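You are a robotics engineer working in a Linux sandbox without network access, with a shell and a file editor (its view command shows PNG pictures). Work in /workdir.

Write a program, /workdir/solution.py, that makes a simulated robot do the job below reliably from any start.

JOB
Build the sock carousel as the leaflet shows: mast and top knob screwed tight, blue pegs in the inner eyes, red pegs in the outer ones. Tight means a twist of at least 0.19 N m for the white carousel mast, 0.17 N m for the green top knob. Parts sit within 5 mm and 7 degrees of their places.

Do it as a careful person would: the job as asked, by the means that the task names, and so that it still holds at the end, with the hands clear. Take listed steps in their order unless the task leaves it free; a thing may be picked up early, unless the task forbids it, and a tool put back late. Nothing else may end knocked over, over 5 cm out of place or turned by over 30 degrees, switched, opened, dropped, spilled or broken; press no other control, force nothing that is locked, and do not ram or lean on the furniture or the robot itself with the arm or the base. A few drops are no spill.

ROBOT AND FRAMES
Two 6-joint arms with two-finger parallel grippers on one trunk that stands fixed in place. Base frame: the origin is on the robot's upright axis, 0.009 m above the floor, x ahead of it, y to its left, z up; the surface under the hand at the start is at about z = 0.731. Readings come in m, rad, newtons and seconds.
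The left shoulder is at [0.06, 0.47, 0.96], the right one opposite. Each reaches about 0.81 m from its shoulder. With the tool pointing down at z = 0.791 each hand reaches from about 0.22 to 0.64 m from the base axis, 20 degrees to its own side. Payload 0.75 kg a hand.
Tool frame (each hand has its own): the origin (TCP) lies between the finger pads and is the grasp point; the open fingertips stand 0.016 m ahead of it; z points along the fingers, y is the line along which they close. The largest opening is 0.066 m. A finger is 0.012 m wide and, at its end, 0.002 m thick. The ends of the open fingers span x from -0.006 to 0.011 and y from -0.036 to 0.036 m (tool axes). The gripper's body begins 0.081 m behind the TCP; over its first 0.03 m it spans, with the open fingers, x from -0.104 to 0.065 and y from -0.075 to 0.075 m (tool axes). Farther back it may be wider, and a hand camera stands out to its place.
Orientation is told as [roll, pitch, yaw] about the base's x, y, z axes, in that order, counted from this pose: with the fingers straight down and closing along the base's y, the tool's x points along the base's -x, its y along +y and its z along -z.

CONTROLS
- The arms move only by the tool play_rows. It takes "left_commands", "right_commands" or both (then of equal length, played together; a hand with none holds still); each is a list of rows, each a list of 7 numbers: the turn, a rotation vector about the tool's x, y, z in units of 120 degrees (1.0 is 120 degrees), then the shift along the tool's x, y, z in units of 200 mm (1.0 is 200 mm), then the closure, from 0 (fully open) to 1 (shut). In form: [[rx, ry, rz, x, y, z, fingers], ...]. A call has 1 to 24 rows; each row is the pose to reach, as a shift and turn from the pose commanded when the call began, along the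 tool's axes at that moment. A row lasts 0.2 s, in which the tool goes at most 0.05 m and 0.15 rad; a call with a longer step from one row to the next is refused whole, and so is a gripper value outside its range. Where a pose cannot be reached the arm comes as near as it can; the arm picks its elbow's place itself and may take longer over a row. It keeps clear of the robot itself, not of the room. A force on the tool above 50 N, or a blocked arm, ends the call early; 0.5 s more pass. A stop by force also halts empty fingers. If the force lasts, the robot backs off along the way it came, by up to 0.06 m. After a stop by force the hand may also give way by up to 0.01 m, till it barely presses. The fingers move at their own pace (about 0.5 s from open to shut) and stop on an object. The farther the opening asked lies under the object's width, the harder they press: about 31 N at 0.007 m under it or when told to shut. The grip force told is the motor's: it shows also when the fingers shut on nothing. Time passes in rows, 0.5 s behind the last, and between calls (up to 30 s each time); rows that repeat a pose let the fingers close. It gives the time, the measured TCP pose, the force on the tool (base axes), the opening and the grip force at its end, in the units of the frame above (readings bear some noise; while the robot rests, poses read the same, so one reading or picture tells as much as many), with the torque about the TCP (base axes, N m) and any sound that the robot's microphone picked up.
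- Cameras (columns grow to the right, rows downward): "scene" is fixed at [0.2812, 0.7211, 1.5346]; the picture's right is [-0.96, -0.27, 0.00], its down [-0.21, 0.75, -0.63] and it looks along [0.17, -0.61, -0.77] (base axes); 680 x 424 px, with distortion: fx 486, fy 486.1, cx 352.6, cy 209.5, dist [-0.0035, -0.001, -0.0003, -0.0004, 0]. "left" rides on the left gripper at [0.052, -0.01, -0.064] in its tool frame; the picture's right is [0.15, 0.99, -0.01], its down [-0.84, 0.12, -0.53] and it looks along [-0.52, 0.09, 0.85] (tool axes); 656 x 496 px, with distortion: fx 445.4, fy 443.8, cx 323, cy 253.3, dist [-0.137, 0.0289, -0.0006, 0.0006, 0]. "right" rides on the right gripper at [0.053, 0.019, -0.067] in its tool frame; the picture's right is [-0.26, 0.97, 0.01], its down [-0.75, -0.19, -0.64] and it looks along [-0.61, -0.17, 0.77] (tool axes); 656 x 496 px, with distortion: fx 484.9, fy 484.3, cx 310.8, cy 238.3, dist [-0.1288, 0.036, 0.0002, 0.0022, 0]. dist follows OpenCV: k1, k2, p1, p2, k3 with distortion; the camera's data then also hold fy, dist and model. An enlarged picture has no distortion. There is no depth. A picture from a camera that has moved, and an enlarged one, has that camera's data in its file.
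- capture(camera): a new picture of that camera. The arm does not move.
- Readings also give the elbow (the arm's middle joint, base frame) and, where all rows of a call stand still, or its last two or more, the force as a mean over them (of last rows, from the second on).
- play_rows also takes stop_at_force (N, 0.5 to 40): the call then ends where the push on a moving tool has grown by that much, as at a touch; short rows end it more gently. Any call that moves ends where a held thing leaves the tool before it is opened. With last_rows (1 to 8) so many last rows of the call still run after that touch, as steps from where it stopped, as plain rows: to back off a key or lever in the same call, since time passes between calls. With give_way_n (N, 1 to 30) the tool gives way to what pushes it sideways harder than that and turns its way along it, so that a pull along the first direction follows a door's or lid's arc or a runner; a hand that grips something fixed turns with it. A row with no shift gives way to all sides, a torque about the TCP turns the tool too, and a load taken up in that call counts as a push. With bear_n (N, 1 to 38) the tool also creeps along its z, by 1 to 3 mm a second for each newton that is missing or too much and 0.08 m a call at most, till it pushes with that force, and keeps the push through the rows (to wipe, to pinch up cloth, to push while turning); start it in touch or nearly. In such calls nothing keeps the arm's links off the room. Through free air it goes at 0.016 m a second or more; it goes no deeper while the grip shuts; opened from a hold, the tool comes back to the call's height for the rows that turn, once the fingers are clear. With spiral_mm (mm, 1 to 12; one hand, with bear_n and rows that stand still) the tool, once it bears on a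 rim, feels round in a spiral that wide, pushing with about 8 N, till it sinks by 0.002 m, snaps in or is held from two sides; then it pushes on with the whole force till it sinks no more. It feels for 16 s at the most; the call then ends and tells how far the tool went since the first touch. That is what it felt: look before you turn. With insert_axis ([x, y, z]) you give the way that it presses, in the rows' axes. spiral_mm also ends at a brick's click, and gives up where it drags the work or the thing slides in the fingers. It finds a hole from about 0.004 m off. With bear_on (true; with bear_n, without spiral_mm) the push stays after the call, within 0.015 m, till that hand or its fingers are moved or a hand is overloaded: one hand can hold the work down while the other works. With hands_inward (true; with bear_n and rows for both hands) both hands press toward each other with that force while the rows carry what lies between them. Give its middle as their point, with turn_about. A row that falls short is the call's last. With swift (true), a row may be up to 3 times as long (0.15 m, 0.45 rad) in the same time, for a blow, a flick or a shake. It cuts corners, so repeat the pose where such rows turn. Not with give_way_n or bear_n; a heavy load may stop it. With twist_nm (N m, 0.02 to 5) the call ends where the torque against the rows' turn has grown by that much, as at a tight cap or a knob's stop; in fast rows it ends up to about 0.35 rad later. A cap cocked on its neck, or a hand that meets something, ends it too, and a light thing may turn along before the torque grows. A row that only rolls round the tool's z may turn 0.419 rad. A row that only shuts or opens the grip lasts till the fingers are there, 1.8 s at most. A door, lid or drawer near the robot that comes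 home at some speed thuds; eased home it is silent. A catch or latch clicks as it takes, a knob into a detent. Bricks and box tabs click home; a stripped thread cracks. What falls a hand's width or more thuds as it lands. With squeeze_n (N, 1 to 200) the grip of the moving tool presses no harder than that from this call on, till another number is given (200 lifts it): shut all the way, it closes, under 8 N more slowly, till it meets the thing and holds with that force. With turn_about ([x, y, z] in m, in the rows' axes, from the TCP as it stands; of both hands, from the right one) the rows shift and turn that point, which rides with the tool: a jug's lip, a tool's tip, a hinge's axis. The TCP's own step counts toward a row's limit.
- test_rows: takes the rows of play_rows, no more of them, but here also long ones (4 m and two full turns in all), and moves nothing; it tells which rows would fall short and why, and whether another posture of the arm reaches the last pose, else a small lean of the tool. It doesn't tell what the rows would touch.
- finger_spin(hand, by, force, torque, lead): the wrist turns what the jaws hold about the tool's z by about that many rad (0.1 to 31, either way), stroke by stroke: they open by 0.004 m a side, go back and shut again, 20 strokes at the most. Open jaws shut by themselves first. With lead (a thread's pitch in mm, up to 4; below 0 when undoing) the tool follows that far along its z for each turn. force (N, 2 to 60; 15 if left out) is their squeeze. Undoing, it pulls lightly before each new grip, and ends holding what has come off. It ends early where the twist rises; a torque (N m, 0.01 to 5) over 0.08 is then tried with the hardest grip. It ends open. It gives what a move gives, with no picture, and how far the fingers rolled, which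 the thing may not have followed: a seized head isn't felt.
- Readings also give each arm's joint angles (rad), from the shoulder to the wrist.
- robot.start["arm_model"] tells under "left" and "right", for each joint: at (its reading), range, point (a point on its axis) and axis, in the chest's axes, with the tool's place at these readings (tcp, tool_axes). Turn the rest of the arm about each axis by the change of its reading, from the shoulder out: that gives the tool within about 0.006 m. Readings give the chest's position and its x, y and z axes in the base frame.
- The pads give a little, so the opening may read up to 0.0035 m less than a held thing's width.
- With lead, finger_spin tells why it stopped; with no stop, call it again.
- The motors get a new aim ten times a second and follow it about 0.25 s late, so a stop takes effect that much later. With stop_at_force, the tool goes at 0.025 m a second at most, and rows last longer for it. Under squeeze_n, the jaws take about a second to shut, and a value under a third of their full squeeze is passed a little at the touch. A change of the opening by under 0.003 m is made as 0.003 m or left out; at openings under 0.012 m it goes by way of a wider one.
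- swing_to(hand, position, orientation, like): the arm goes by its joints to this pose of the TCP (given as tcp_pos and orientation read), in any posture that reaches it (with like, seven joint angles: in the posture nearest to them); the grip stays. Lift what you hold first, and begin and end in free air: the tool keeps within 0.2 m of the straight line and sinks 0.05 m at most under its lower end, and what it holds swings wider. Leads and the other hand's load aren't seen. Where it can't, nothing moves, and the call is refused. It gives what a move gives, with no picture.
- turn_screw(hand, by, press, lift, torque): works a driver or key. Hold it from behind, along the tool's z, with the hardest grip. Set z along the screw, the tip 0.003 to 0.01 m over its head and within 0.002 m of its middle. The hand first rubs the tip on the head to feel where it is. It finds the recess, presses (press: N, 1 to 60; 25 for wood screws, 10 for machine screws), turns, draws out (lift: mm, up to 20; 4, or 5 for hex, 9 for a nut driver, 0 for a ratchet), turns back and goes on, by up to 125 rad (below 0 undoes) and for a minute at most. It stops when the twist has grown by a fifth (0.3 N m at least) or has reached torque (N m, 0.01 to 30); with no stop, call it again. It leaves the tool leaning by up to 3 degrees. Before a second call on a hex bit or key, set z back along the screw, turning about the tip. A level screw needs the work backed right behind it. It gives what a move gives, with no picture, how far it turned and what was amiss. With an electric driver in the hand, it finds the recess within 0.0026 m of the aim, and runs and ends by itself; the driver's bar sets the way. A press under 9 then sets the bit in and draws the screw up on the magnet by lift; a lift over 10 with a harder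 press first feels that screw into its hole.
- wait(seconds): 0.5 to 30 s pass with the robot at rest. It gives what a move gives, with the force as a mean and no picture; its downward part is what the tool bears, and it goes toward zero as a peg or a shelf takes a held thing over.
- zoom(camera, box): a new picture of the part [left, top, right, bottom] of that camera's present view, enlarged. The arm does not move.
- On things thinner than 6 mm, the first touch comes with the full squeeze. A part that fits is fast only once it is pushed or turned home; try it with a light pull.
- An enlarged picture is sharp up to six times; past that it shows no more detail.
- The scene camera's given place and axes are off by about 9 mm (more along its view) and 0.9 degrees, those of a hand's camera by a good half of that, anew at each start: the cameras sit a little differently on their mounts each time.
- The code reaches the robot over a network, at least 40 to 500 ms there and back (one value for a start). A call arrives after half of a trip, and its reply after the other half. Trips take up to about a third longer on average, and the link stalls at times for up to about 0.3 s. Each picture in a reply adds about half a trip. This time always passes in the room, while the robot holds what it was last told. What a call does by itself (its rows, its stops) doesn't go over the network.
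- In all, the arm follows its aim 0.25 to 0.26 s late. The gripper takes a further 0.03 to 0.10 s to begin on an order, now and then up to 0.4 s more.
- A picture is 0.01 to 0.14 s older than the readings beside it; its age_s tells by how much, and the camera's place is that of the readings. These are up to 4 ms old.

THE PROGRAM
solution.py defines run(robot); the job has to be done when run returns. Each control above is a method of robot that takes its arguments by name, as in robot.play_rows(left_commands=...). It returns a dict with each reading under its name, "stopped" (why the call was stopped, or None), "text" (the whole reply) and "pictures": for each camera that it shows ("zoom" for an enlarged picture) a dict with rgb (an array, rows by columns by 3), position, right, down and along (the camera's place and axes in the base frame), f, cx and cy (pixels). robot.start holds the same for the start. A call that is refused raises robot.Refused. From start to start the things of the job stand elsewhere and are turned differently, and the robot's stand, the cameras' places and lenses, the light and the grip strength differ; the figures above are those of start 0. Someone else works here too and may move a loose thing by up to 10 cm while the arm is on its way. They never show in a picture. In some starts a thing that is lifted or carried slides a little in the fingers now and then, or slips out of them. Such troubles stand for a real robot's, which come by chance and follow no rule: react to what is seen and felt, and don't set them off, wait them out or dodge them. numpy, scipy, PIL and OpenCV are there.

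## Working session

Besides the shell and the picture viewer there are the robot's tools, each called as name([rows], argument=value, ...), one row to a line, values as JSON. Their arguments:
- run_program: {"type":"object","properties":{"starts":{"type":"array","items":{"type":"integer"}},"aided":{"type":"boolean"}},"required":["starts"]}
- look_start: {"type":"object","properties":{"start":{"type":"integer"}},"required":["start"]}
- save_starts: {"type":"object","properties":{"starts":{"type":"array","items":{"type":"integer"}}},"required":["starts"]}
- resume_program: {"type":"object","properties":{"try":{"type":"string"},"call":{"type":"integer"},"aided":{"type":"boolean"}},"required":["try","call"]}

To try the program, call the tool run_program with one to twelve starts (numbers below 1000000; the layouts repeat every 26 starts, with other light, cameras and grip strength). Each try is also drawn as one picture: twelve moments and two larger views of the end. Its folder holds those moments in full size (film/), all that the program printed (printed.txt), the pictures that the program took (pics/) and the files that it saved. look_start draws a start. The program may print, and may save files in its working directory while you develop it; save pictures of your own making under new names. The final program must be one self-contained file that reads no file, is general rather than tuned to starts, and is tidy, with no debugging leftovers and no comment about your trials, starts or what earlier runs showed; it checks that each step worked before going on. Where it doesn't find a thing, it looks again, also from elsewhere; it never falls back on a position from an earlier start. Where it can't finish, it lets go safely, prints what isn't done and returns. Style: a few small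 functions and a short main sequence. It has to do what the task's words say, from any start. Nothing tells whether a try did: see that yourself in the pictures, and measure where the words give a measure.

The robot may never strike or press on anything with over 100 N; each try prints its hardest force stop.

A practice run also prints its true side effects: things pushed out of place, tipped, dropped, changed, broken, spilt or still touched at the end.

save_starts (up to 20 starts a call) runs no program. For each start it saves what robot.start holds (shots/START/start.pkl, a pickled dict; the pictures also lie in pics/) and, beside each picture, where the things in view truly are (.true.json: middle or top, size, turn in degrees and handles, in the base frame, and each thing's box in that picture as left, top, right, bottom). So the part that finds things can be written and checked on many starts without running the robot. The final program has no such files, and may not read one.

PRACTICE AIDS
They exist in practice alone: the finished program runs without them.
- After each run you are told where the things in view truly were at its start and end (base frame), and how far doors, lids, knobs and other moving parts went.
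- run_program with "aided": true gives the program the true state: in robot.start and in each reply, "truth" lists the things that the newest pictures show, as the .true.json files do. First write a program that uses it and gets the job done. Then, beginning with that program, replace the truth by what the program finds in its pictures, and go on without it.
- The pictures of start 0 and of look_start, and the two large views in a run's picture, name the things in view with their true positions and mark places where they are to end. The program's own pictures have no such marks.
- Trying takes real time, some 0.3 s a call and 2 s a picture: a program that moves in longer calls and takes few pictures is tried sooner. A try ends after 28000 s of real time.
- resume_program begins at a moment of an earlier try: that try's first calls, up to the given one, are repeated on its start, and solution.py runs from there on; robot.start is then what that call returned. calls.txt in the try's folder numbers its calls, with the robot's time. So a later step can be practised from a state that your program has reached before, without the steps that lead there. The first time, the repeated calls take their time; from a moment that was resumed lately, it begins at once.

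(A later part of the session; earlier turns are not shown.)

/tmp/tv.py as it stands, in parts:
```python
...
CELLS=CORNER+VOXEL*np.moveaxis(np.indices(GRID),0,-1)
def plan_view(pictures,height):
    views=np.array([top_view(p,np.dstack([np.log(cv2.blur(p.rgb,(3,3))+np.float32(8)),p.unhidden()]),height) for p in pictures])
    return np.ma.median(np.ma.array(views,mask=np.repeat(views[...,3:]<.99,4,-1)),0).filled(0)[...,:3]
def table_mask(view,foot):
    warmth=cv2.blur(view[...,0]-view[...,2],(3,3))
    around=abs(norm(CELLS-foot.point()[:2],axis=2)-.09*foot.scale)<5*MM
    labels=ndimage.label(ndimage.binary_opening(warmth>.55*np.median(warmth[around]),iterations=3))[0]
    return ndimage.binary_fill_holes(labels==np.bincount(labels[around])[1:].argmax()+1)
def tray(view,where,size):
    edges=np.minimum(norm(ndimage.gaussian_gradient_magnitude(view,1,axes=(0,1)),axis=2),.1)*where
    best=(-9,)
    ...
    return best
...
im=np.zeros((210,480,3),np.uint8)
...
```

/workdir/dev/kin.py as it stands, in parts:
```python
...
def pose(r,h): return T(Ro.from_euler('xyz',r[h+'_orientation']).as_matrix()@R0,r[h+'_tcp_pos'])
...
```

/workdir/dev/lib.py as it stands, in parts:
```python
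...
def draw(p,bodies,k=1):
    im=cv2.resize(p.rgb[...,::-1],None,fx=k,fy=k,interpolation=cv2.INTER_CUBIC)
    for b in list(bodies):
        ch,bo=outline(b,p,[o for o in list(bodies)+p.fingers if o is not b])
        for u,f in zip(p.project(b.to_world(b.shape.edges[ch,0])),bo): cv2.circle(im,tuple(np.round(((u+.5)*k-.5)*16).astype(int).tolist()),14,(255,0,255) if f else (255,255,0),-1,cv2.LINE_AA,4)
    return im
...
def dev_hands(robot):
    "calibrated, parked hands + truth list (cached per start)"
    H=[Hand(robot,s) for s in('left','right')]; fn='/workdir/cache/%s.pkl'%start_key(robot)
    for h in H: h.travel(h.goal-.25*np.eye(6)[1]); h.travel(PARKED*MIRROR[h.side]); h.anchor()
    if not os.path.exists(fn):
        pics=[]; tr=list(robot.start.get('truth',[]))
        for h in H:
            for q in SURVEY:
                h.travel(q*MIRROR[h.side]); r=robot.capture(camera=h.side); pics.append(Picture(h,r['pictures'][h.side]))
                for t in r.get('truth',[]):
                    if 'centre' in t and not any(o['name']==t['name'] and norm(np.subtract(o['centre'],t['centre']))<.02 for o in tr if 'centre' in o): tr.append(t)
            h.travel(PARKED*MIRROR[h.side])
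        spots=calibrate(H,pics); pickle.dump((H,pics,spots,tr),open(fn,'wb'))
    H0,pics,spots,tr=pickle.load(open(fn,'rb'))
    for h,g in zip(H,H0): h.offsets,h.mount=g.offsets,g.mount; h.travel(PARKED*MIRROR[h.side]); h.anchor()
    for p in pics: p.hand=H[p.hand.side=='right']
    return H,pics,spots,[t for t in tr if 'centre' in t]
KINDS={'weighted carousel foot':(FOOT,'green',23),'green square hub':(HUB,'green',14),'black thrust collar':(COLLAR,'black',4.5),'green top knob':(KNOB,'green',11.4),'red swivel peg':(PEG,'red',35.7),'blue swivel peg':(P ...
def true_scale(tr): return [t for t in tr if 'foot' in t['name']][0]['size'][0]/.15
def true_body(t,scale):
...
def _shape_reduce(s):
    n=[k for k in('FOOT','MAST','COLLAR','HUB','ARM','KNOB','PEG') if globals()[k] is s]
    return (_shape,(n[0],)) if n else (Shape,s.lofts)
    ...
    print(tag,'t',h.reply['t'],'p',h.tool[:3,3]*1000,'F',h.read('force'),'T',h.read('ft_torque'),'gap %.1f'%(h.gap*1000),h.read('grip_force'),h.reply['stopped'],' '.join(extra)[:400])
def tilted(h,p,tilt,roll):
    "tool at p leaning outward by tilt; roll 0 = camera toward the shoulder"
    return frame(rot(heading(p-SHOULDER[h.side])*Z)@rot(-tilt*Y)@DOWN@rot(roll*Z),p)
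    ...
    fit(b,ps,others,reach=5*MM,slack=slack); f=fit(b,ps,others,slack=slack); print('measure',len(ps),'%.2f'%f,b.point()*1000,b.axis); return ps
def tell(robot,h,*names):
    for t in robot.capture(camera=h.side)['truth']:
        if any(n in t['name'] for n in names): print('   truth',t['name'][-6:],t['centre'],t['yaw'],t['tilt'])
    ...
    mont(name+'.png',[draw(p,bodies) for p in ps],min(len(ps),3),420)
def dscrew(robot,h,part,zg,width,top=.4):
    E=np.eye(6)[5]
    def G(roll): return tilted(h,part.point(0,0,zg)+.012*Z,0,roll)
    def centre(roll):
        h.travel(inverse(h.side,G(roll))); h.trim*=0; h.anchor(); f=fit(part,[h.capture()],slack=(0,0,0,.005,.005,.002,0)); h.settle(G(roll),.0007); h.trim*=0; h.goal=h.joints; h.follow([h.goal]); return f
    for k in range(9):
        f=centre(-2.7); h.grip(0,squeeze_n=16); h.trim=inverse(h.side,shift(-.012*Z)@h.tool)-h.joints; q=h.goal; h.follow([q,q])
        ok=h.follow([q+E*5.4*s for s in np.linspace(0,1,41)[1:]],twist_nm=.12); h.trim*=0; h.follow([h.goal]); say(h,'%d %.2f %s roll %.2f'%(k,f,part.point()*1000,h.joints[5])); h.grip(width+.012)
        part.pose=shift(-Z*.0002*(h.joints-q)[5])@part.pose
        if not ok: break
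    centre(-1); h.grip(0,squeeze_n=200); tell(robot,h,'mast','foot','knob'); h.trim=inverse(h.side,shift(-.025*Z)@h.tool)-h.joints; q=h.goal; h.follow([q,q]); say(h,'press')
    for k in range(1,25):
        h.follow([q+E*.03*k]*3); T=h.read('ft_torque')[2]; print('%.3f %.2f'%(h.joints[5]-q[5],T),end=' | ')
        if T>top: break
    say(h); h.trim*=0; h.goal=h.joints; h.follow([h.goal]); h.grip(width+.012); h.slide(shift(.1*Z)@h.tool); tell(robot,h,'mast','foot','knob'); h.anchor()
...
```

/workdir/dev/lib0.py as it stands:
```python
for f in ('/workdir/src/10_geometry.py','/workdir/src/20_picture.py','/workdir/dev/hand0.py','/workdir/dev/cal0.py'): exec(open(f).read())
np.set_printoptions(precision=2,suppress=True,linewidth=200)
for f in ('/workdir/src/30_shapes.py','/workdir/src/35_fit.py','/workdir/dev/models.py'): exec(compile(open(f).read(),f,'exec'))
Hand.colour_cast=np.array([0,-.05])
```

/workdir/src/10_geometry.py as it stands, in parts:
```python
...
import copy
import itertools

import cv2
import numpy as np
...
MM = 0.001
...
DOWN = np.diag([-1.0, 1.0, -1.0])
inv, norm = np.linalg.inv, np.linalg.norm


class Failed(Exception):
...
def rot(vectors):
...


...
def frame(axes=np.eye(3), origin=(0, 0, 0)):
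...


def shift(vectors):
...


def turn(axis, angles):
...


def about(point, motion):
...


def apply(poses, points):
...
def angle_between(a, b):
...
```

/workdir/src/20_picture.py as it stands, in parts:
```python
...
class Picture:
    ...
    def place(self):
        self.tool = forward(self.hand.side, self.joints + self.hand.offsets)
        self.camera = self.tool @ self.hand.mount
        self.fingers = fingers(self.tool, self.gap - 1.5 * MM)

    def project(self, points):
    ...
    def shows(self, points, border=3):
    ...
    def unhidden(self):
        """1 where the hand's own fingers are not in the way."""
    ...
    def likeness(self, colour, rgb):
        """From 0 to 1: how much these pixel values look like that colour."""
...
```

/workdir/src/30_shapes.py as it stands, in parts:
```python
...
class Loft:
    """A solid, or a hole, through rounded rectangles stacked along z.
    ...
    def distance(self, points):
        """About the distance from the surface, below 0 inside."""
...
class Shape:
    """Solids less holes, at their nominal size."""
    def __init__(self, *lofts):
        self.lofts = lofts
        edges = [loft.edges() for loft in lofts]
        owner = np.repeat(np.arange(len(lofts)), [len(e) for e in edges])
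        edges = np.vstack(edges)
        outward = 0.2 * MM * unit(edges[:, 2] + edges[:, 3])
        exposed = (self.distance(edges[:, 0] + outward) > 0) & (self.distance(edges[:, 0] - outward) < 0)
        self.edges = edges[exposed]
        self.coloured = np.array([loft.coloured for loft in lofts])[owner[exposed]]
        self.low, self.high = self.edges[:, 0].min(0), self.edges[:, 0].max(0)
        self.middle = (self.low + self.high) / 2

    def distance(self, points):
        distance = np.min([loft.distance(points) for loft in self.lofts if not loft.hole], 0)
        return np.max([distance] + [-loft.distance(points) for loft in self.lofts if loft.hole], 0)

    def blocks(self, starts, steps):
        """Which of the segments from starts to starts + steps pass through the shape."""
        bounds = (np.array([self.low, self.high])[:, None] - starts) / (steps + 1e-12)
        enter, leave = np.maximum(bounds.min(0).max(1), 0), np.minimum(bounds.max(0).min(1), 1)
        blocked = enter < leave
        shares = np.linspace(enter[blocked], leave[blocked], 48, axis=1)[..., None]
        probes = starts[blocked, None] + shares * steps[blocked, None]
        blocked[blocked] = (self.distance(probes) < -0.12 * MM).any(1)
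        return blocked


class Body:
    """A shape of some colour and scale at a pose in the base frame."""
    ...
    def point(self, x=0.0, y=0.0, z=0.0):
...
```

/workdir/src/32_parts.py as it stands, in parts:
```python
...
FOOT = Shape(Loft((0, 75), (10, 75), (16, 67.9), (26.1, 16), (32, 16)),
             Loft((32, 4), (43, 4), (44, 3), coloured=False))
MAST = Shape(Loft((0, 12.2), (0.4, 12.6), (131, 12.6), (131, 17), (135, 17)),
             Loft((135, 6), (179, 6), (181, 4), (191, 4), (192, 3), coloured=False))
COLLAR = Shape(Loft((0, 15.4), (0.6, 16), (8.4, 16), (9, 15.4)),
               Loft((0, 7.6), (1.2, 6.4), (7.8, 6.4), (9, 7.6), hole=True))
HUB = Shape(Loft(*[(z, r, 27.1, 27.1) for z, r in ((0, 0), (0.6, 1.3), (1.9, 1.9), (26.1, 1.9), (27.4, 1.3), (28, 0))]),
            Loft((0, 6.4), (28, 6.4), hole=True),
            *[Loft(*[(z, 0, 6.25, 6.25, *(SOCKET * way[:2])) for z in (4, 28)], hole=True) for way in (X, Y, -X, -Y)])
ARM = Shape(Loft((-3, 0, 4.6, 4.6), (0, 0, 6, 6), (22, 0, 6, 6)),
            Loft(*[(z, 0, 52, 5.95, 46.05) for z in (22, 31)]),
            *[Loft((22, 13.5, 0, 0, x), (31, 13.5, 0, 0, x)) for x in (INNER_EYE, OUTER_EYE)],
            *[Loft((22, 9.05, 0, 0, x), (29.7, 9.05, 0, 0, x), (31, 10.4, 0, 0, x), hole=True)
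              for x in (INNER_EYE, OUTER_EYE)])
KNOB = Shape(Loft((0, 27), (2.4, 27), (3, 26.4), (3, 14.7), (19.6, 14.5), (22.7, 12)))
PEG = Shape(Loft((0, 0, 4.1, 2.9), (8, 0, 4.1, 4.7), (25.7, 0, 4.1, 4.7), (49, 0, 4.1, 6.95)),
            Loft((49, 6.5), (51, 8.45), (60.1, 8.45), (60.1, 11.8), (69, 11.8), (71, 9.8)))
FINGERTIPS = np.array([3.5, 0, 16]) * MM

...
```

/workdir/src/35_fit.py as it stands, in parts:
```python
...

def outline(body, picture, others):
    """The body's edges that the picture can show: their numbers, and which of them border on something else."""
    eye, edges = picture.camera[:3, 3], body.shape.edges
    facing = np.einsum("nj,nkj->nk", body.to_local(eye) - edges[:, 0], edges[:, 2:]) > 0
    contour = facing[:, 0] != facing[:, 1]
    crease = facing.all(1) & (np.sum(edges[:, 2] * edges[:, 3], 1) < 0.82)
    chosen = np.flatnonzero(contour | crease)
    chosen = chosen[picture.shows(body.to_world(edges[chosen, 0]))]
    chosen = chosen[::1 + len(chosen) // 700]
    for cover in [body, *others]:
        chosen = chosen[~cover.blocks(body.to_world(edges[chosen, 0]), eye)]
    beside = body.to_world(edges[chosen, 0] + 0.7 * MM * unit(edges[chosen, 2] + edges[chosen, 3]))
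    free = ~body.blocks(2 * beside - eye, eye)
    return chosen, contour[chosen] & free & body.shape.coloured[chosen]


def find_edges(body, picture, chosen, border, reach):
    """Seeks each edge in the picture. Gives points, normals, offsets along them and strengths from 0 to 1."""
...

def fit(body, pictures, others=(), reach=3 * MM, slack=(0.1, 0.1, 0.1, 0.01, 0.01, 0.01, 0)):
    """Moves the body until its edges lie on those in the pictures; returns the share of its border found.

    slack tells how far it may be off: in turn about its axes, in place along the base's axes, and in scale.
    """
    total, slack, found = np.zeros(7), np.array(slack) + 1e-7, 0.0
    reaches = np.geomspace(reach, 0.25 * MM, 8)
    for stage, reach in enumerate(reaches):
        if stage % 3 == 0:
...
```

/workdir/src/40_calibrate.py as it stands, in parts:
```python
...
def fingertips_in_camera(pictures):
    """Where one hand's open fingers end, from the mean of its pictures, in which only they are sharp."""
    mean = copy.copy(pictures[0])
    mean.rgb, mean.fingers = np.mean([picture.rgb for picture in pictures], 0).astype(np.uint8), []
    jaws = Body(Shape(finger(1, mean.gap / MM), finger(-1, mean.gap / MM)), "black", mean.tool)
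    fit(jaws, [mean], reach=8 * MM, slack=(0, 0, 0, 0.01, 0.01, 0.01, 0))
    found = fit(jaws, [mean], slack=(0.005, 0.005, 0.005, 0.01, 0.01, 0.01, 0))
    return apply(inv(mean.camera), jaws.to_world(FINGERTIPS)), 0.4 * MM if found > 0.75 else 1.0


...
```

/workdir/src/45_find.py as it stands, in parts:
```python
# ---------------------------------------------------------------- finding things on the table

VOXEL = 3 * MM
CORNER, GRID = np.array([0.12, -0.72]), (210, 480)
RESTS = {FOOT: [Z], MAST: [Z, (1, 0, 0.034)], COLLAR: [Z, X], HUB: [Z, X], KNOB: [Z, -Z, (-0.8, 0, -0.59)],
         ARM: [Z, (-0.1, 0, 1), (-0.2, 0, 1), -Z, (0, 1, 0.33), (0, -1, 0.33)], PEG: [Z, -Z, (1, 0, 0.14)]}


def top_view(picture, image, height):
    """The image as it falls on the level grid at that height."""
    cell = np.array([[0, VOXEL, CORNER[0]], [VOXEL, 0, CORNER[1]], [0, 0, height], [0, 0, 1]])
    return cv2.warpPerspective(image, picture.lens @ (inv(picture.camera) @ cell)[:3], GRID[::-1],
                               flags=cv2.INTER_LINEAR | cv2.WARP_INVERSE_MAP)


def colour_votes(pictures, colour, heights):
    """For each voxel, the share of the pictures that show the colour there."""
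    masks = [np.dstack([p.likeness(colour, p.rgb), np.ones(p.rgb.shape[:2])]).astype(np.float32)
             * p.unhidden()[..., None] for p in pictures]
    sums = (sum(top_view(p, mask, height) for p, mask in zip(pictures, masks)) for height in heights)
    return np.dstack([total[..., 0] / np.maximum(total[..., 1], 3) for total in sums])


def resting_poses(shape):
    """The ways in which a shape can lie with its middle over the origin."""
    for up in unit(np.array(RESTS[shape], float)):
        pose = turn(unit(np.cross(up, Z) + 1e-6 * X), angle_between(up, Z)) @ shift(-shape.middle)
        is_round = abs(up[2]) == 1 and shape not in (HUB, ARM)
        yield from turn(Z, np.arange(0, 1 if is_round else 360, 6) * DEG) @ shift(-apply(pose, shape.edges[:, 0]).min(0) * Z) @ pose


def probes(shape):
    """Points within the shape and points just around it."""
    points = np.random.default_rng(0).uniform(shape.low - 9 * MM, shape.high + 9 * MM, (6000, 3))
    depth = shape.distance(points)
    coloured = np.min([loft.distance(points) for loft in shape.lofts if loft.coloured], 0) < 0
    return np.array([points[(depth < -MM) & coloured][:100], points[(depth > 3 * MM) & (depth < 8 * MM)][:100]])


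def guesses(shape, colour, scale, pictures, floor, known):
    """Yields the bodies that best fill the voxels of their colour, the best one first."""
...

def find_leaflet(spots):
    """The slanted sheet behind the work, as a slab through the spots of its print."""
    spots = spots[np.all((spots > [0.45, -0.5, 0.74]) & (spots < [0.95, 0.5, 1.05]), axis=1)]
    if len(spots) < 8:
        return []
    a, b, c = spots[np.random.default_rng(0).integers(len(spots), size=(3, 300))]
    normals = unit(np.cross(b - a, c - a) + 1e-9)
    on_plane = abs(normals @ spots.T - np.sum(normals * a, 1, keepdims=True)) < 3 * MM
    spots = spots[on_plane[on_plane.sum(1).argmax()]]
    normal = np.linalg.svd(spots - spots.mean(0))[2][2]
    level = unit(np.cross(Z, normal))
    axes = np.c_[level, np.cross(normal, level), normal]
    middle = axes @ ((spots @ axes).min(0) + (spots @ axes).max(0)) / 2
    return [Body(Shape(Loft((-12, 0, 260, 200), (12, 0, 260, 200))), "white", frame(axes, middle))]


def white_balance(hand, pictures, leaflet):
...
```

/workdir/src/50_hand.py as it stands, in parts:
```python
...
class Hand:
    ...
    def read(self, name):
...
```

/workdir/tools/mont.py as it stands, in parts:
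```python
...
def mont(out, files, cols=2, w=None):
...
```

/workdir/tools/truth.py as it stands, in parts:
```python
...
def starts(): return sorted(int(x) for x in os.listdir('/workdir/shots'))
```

View /workdir/view/tv.png

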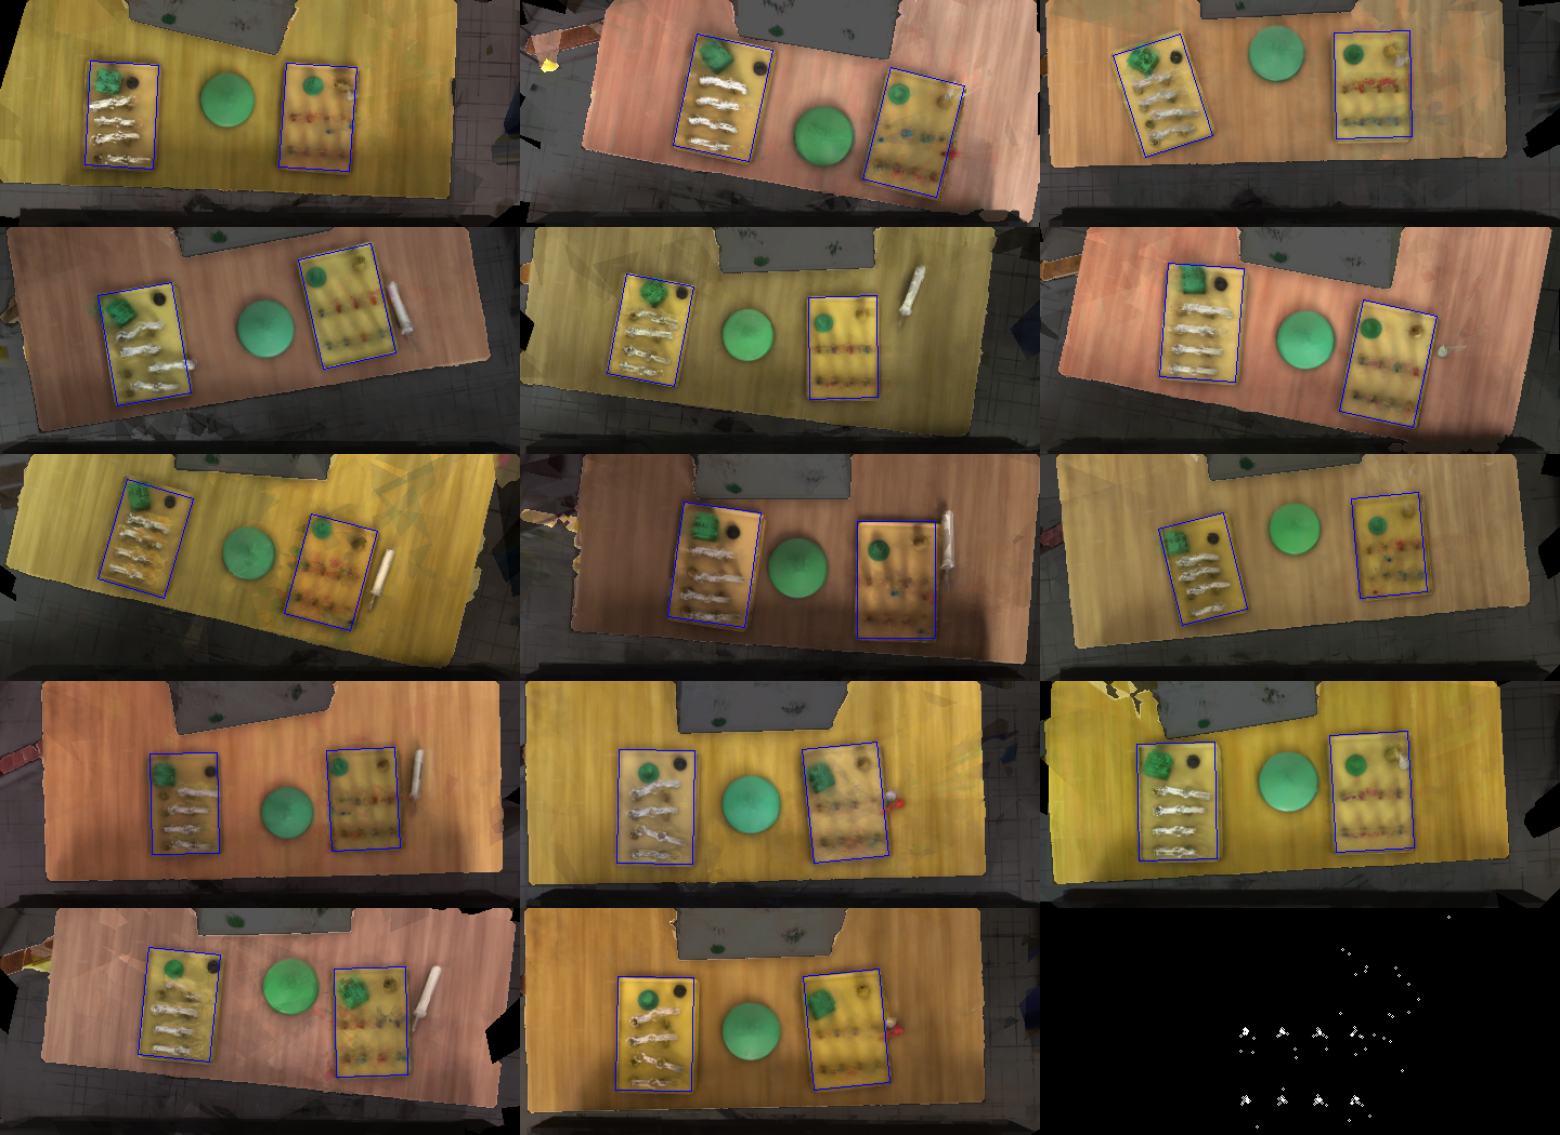

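```bash
cd /workdir && mkdir -p old && cp -r src old/src1 && python - <<'E'
import re
s=open('src/35_fit.py').read()
i=s.index('def fit(')
s=s[:i]+'''def fit(bodies, pictures, others=(), reach=3 * MM, slack=(0.1, 0.1, 0.1, 0.01, 0.01, 0.01, 0)):
    """Moves the bodies as one until their edges lie on those in the pictures.

    slack tells how far the first may be off: in turn about its axes, in place along the base's axes, and in scale.
    Returns the share of their border that was found, and a count of all edges found less those missed.
    """
    lead, total, slack = bodies[0], np.zeros(7), np.array(slack) + 1e-7
    covers = [*bodies, *(other for other in others if other not in bodies)]
    for stage, reach in enumerate(np.geomspace(reach, 0.25 * MM, 8)):
        if stage % 3 == 0:
            seen = [(body, p, *outline(body, p, covers + p.covers)) for body in bodies for p in pictures]
            seen = [view for view in seen if len(view[2])]
            if sum(view[3].sum() for view in seen) < 12:
                return Match(0.0, -np.inf)
        points, normals, offsets, strength, pixel = map(np.concatenate, zip(*[find_edges(*view, reach) for view in seen]))
        pivot = lead.middle
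        effect = np.c_[np.cross(points - pivot, normals) @ lead.pose[:3, :3], normals, np.sum((points - pivot) * normals, 1)]
        noise, move = np.maximum(0.6 * reach, 0.8 * pixel), np.zeros(7)
        for _ in range(5):
            weight = (strength / noise / (1 + ((offsets - effect @ move) / noise) ** 2 / 2)) ** 2
            move = np.linalg.solve(effect.T * weight @ effect + np.diag(slack ** -2),
                                   effect.T @ (weight * offsets) - total / slack ** 2)
        total += move
        lead.scale *= 1 + move[6]
        displace(bodies, frame(rot(lead.pose[:3, :3] @ move[:3]), pivot + move[3:6]) @ shift(-lead.middle))
    on_edge = (abs(offsets - effect @ move) < np.maximum(0.4 * MM, 1.2 * pixel)) & (strength > 0.18)
    return Match(on_edge[np.concatenate([view[3] for view in seen])].mean(), np.sum(on_edge - 0.35))


'''
s=s.replace('''def outline(body, picture, others):''','''Match = namedtuple("Match", "share count")


def outline(body, picture, covers):''').replace("for cover in [body, *others]:","for cover in covers:")
open('src/35_fit.py','w').write(s)
s=open('src/10_geometry.py').read().replace("import itertools\n","import itertools\nfrom collections import namedtuple\n").replace("inv, norm = np.linalg.inv, np.linalg.norm\n","inv, norm = np.linalg.inv, np.linalg.norm\nrandom = np.random.default_rng(0)\n")
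open('src/10_geometry.py','w').write(s)
s=open('src/20_picture.py').read().replace("self.fingers","self.covers")
open('src/20_picture.py','w').write(s)
s=open('src/40_calibrate.py').read().replace("mean.fingers","mean.covers").replace("fit(jaws,","fit([jaws],").replace("0.01, 0.01, 0.01, 0))\n    return apply","0.01, 0.01, 0.01, 0)).share\n    return apply")
open('src/40_calibrate.py','w').write(s)
s=open('src/30_shapes.py').read().replace('''        blocked = enter < leave
        shares = np.linspace(enter[blocked], leave[blocked], 48, axis=1)[..., None]
        probes = starts[blocked, None] + shares * steps[blocked, None]
        blocked[blocked] = (self.distance(probes) < -0.12 * MM).any(1)
''','''        blocked = enter < leave
        if blocked.any():
            shares = np.linspace(enter[blocked], leave[blocked], 48, axis=1)[..., None]
            blocked[blocked] = (self.distance(starts[blocked, None] + shares * steps[blocked, None]) < -0.12 * MM).any(1)
''').replace('''        self.middle = (self.low + self.high) / 2
''','''        self.middle = (self.low + self.high) / 2
        points = random.uniform(self.low - 9 * MM, self.high + 9 * MM, (6000, 3))
        depth = self.distance(points)
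        coloured = np.min([loft.distance(points) for loft in lofts if loft.coloured], 0) < 0
        self.inside = points[(depth < -MM) & coloured][:100]
        self.around = points[(depth > 3 * MM) & (depth < 8 * MM)][:100]
''')+'''def displace(bodies, motion):
    for body in bodies:
        body.pose = motion @ body.pose


'''
open('src/30_shapes.py','w').write(s)
s=open('dev/lib.py').read().replace("[o for o in list(bodies)+p.fingers if o is not b]","list(bodies)+p.covers").replace("for p in pics: p.hand=H[p.hand.side=='right']","for p in pics: p.hand=H[p.hand.side=='right']; p.place()")
s=s[:s.index('def tilted')]+s[s.index('def tell('):s.index('def dscrew')]+'''
def load(s):
    H,P,spots,tr=pickle.load(open(f'/workdir/cache/s{s}','rb'))
    for p in P: p.place()
    return H,P,spots,[t for t in tr if 'centre' in t]
'''
open('old/lib1.py','w').write(open('dev/lib.py').read()); open('dev/lib.py','w').write(s)
E
cat > /tmp/tr.py <<'E'
import sys; sys.path[:0]=['/workdir/dev','/workdir/tools']
from lib import *
from mont import mont
exec(open('/tmp/tv.py').read().split('ims=[]')[0])
ims=[]
PEG_RACK = Shape(*[Loft((59, 13.5, 0, 0, x, y), (68, 13.5, 0, 0, x, y)) for x in (-103, -13) for y in (-72, -24, 24, 72)],
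                 Loft((4, 17, 0, 0, 100, -50), (44, 17, 0, 0, 100, -50)),Loft((0,8,145,95),(8,8,145,95)))
ARM_RACK = Shape(*[Loft((4, 12, 0, 0, x, 55), (20, 12, 0, 0, x, 55)) for x in (-120, -70, -20, 30)],Loft((0,8,145,95),(8,8,145,95)))
for s in (5,):
    H,P,spots,tr=load(s); sc=true_scale(tr)
    foot=true_body([t for t in tr if 'foot' in t['name']][0],sc); fit([foot],P[::2],reach=8*MM,slack=(0,0,0,.02,.02,.02,0))
    v=plan_view(P,foot.point()[2]+.004); inner=ndimage.binary_erosion(table_mask(v,foot),iterations=3)
    for sg,S in ((1,ARM_RACK),(-1,PEG_RACK)):
        b=tray(v,inner&(sg*(CELLS[...,1]-foot.point()[1])>.08),np.array([.294,.196])*sc); B=Body(S,'white',frame(rot(b[1]*Z),[*b[2],foot.point()[2]]),sc)
        c=B.point(-60*sg,50*sg); ps=sorted([p for p in P if p.shows(c,100)],key=lambda p:norm(p.camera[:3,3]-c))[:4]
        for p in ps[1:]:
            u=(p.project(c)*2).astype(int); im=draw(p,[B],2); ims.append(im[max(u[1]-250,0):u[1]+250,max(u[0]-280,0):u[0]+280])
mont('view/a.png',ims,3)
E
python /tmp/tr.py
```

```text
(no output)
```

View /workdir/view/a.png

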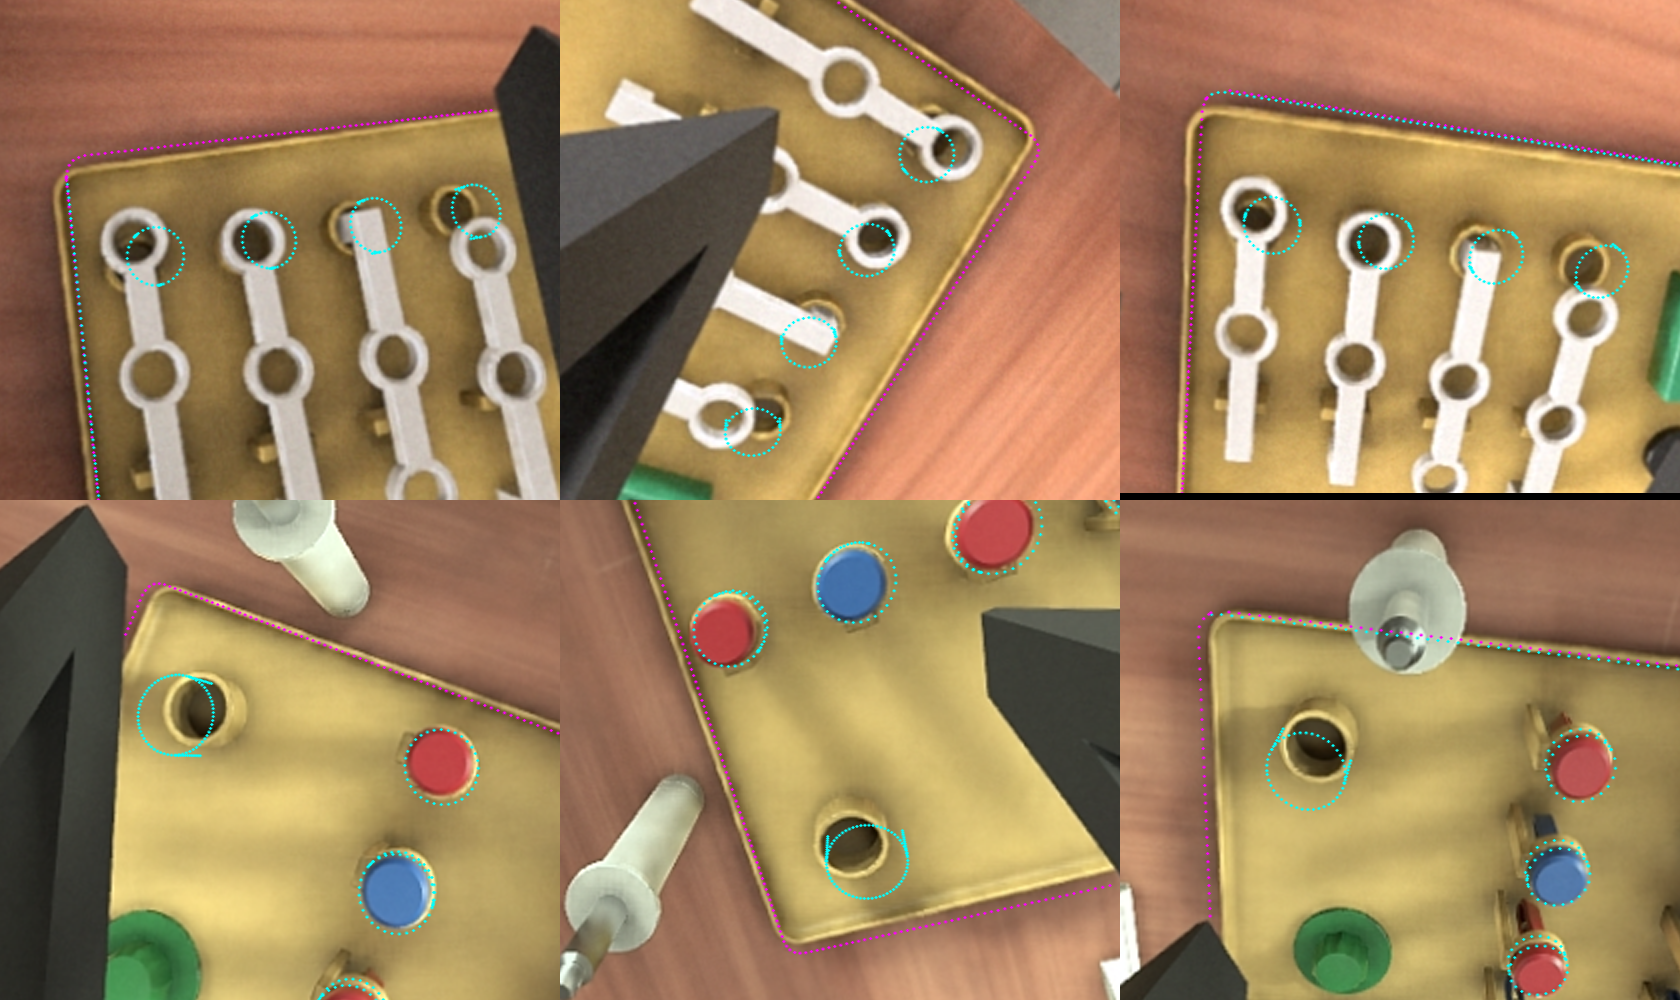

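```bash
cd /workdir && python - <<'E'
s=open('src/32_parts.py').read()
s=s.replace('FINGERTIPS = np','''TRAY = Loft((-4, 8, 143, 93), (1, 8, 143, 93))
PEG_TRAY = Shape(TRAY, Loft((0, 16, 0, 0, 98, -60), (34, 16, 0, 0, 98, -60)),
                 *[Loft((54, 13, 0, 0, x, y), (64, 13, 0, 0, x, y)) for x in (-103, -13) for y in (-72, -24, 24, 72)])
ARM_TRAY = Shape(TRAY, *[Loft((0, r, 11 - r, 0, x, y), (20, r, 11 - r, 0, x, y))
                         for x in (-123, -73, -23, 27) for r, y in ((11, 57), (2, -22))])
LEAFLET = Shape(Loft((-12, 0, 260, 200), (12, 0, 260, 200)))
FINGERTIPS = np''')
open('src/32_parts.py','w').write(s)
s=open('src/45_find.py').read()
tail=s[s.index('def find_leaflet'):].replace('Shape(Loft((-12, 0, 260, 200), (12, 0, 260, 200)))','LEAFLET')
open('src/45_find.py','w').write('''# ---------------------------------------------------------------- finding things on the table

VOXEL = 3 * MM
CORNER, GRID = np.array([0.12, -0.72]), (210, 480)
CELLS = CORNER + VOXEL * np.moveaxis(np.indices(GRID), 0, -1)
FACES = np.r_[turn(X, np.arange(4) * 90 * DEG), turn(Y, np.array([-90, 90]) * DEG)]
LOOKALIKES = {FOOT: FACES[:1], MAST: FACES[[0, 2]], COLLAR: FACES[:1], HUB: FACES[[0, 2]], KNOB: FACES[[0, 2]],
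              ARM: np.r_[FACES[:4], FACES[:4] @ turn(Z, np.pi)], PEG: turn(Z, np.array([0, 60, 120]) * DEG)}


def top_view(picture, image, height):
    """The image as it falls on the level grid at that height."""
    cell = np.array([[0, VOXEL, CORNER[0]], [VOXEL, 0, CORNER[1]], [0, 0, height], [0, 0, 1]])
    return cv2.warpPerspective(image.astype(np.float32), picture.lens @ (inv(picture.camera) @ cell)[:3], GRID[::-1],
                               flags=cv2.INTER_LINEAR | cv2.WARP_INVERSE_MAP)


def look_up(grid, places):
    cells = np.clip(np.rint(places / VOXEL).astype(int), 0, np.array(grid.shape) - 1)
    return grid[tuple(np.moveaxis(cells, -1, 0))]


def colour_votes(pictures, colour, heights):
    """For each voxel, the share of the pictures that show the colour there."""
    masks = [np.dstack([p.likeness(colour, p.rgb), np.ones(p.size[::-1])]) * p.unhidden()[..., None] for p in pictures]
    sums = (sum(top_view(p, mask, height) for p, mask in zip(pictures, masks)) for height in heights)
    return np.dstack([total[..., 0] / np.maximum(total[..., 1], 3) for total in sums])


def guesses(model, pictures, heights, region, known):
    """Yields the poses in which the model best fills the voxels of its colour, the best one first."""
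    votes, origin = colour_votes(pictures, model.colour, heights), np.r_[CORNER, heights[0]]
    probes = np.array([model.shape.inside, model.shape.around]) * model.scale
    middle = model.shape.middle * model.scale

    def clear(body):
        cells = np.argwhere(votes > 0.2)
        votes[tuple(cells[body.distance(origin + cells * VOXEL) < 2.5 * MM].T)] = 0.2

    def score(poses, count=100):
        return look_up(votes, apply(poses[..., None, :, :], probes[:, :count]) - origin).mean(-1) @ [1, -0.7]

    for body in known:
        clear(body)
    places = origin + VOXEL * np.argwhere((votes > 0.55) & region[..., None])
    if len(places):
        poses = turn(Z, random.uniform(0, 2 * np.pi, 60000)) @ frame(rot(random.normal(0, 0.15, (60000, 3))))
        poses = shift(random.choice(places, 60000)) @ poses @ random.choice(FACES, 60000) @ shift(-probes[0, 0])
        poses = poses[np.argsort(-score(poses, 16))[:600]]
        values = score(poses)
        for spread in np.geomspace(6 * MM, 1 * MM, 40):
            steps = random.normal(0, spread, (2, len(poses), 3))
            trials = poses @ about(middle, frame(rot(steps[0] / probes[0].std(0).max() / 2), steps[1]))
            gain = np.maximum(score(trials) - values, 0)
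            poses[gain > 0], values = trials[gain > 0], values + gain
        for k in np.argsort(-values):
            if score(poses[k]) > max(values[k] - 0.08, 0.2):
                yield poses[k]
                clear(model.at(poses[k]))


def closest(pictures, point):
    return sorted((p for p in pictures if p.shows(point)), key=lambda p: norm(p.camera[:3, 3] - point))[:8]


def find(model, count, pictures, heights, region, known):
    """Up to so many things like the model."""
    found = []
    for pose in itertools.islice(guesses(model, pictures, heights, region, known), count + 4):
        centre = model.shape.inside.mean(0) * model.scale
        bodies = [model.at(pose @ about(centre, flip)) for flip in LOOKALIKES[model.shape]]
        matches = [fit([body], closest(pictures, bodies[0].middle), known, 5 * MM) for body in bodies]
        best = bodies[np.argmax([match.count for match in matches])]
        found.append((fit([best], closest(pictures, best.middle), known).share, best))
        if sum(share > 0.6 for share, _ in found) == count:
            break
    return [body for share, body in sorted(found, key=lambda pair: -pair[0])[:count] if share > 0.35]


def plan_view(pictures, height):
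    """The logarithm of the table's colours as seen from straight above."""
    views = np.array([top_view(p, np.dstack([np.log(cv2.blur(p.rgb, (3, 3)) + 8.0), p.unhidden()]), height) for p in pictures])
    return np.ma.median(np.ma.array(views, mask=np.repeat(views[..., 3:] < 0.99, 4, -1)), 0).filled(0)[..., :3]


def find_table(view, foot):
    """For each cell, how far it lies within the top that the foot stands on."""
    warmth = cv2.blur(view[..., 0] - view[..., 2], (3, 3))
    around = abs(norm(CELLS - foot.point()[:2], axis=2) - 0.09 * foot.scale) < 5 * MM
    labels = ndimage.label(ndimage.binary_opening(warmth > 0.55 * np.median(warmth[around]), iterations=3))[0]
    top = ndimage.binary_fill_holes(labels == 1 + np.bincount(labels[around], minlength=2)[1:].argmax())
    top = ndimage.minimum_filter(ndimage.maximum_filter(top, 25), 25)
    return VOXEL * (ndimage.distance_transform_edt(top) - ndimage.distance_transform_edt(~top))


def find_tray(view, region, shape, foot):
    """The tray whose rim lies best on the edges in that region."""
    edges = np.minimum(norm([ndimage.gaussian_gradient_magnitude(view[..., k], 1) for k in range(3)], axis=0), 0.1)
    turns, scores = turn(Z, np.arange(-45, 46) * DEG), []
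    for rim in apply(turns, TRAY.rings[0] * foot.scale * 0.97):
        kernel = cv2.polylines(np.zeros((141, 141)), [np.int32(np.rint(rim[:, 1::-1] / VOXEL + 70))], True, 1)
        scores.append(cv2.filter2D(edges * region, -1, kernel / kernel.sum(), borderType=cv2.BORDER_CONSTANT))
    k, i, j = np.unravel_index(np.argmax(scores), np.shape(scores))
    return Body(shape, "brown", shift(np.r_[CELLS[i, j], foot.point()[2]]) @ turns[k], foot.scale)


'''+tail)
E
cat > /tmp/f.py <<'E'
import sys; sys.path[:0]=['/workdir/dev','/workdir/tools']
from lib import *
for s in map(int,sys.argv[1:]):
    H,P,spots,tr=load(s); t0=time.time()
    lf=find_leaflet(spots)
    for h in H: white_balance(h,P,lf[0])
    m=Body(FOOT,'green',np.eye(4)); foot=m.at(shift(m.at(next(guesses(m,P,np.arange(.71,.81,VOXEL),CELLS[...,0]>0,lf))).middle-m.middle)); fit([foot],P,reach=12*MM,slack=(0,0,0,.02,.02,.02,.1)); f=fit([foot],P,slack=(0,0,0,.02,.02,.02,.1)).share
    ft=[t for t in tr if 'foot' in t['name']][0]; off=foot.point(0,0,23)-ft['centre']; z=foot.point()[2]
    v=plan_view(P,z+.004); T=find_table(v,foot); trays=[find_tray(v,(T>.009)&(sg*(CELLS[...,1]-foot.point()[1])>.08),S,foot) for sg,S in((1,ARM_TRAY),(-1,PEG_TRAY))]
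    o='%d foot %.2f scale %.3f %.0fs'%(s,f,foot.scale/true_scale(tr),time.time()-t0)
    known=lf+[foot]
    for name,n in (('green square hub',1),('green top knob',1),('black thrust collar',1),('white carousel mast',1),('white carousel arm',4),('blue swivel peg',4),('red swivel peg',4)):
        S,c,zz=KINDS[name]; t0=time.time(); o+=' |'+name[-4:]
        B=find(Body(S,c,np.eye(4),foot.scale),n,P,z+np.arange(0,.15,VOXEL),T>0,known); dt=time.time()-t0; known+=B
        for b in B:
            c0=b.point(S.middle[0]/MM,0,zz)-off
            d=min([norm(c0-t['centre']) for t in tr if t['name']==name] or [-.001])
            o+=' %d/%.0f/%d'%(fit([b],closest(P,b.middle),known).share*100,d*1000,angle_between(b.axis,Z)/DEG)
        o+=' %.0fs'%dt
    print(o); pickle.dump((known,trays,T),open(f'cache/k{s}','wb'))
E
sed -i "s/'KNOB','PEG')/'KNOB','PEG','PEG_TRAY','ARM_TRAY','LEAFLET')/" dev/lib.py
export OMP_NUM_THREADS=1; (python /tmp/f.py 0 1 2 3 > /tmp/o1 2>&1 &  python /tmp/f.py 4 6 7 10 > /tmp/o2 2>&1; wait); cat /tmp/o1 /tmp/o2
```

```text
0 foot 0.82 scale 0.999 5s | hub 80/2/0 5s |knob 65/-1/173 6s |llar 85/2/178 4s |mast 68/6/0 5s | arm 90/23/178 90/23/178 89/2/4 83/2/0 19s | peg 71/5/2 61/4/0 46/4/4 39/5/0 6s | peg 54/4/0 43/8/1 8s
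1 foot 0.02 scale 0.947 5s | hub 47/79/1 7s |knob 71/-1/13 6s |llar 82/78/173 4s |mast 6s | arm 62/62/2 60/62/4 60/62/4 55/98/176 27s | peg 83/81/0 43/130/173 43/122/169 39/131/167 7s | peg 70/80/1 44/129/173 44/132/168 39/133/174 7s
2 foot 0.90 scale 1.000 5s | hub 78/2/0 4s |knob 100/-1/165 4s |llar 84/1/1 4s |mast 90/4/0 5s | arm 90/2/0 85/1/0 82/23/174 81/24/178 18s | peg 71/4/0 58/4/1 57/54/155 54/55/166 7s | peg 67/4/0 67/2/0 66/2/0 52/54/150 7s
3 foot 0.84 scale 0.996 5s | hub 80/2/0 4s |knob 39/16/90 7s |llar 90/1/176 4s |mast 44/560/92 8s | arm 89/2/4 86/26/178 86/1/11 45/352/124 21s | peg 74/2/0 71/2/0 59/2/0 54/56/165 7s | peg 75/3/0 71/4/0 68/3/0 54/57/163 7s
4 foot 0.83 scale 1.002 5s | hub 81/2/0 4s |knob 29/-1/33 7s |llar 83/3/178 4s |mast 80/4/88 5s | arm 95/3/5 93/3/5 92/2/0 92/3/0 16s | peg 62/4/0 56/50/166 54/51/160 57/9/4 7s | peg 66/4/0 51/51/170 46/51/166 45/52/172 7s
6 foot 0.73 scale 0.999 5s | hub 75/1/0 4s |knob 60/-1/124 6s |llar 89/1/177 4s |mast 94/4/88 6s | arm 87/2/6 87/3/4 83/3/0 29/222/106 24s | peg 72/5/0 56/2/1 56/3/4 66/5/4 7s | peg 54/3/5 54/2/1 44/51/169 37/52/165 8s
7 foot 0.03 scale 0.961 5s | hub 58/77/3 7s |knob 38/495/20 6s |llar 81/76/178 4s |mast 56/81/85 7s | arm 66/78/171 60/61/6 23s | peg 94/71/0 54/125/169 54/123/174 48/124/177 7s | peg 58/76/0 53/124/175 48/122/170 44/124/175 7s
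10 foot 0.89 scale 0.996 5s | hub 81/3/0 4s |knob 47/-1/111 6s |llar 82/4/6 4s |mast 86/2/0 5s | arm 86/25/177 82/24/174 77/3/0 48/25/174 27s | peg 77/3/2 69/2/0 58/1/0 58/58/169 7s | peg 94/2/97 64/2/0 63/2/1 42/60/167 7s
```

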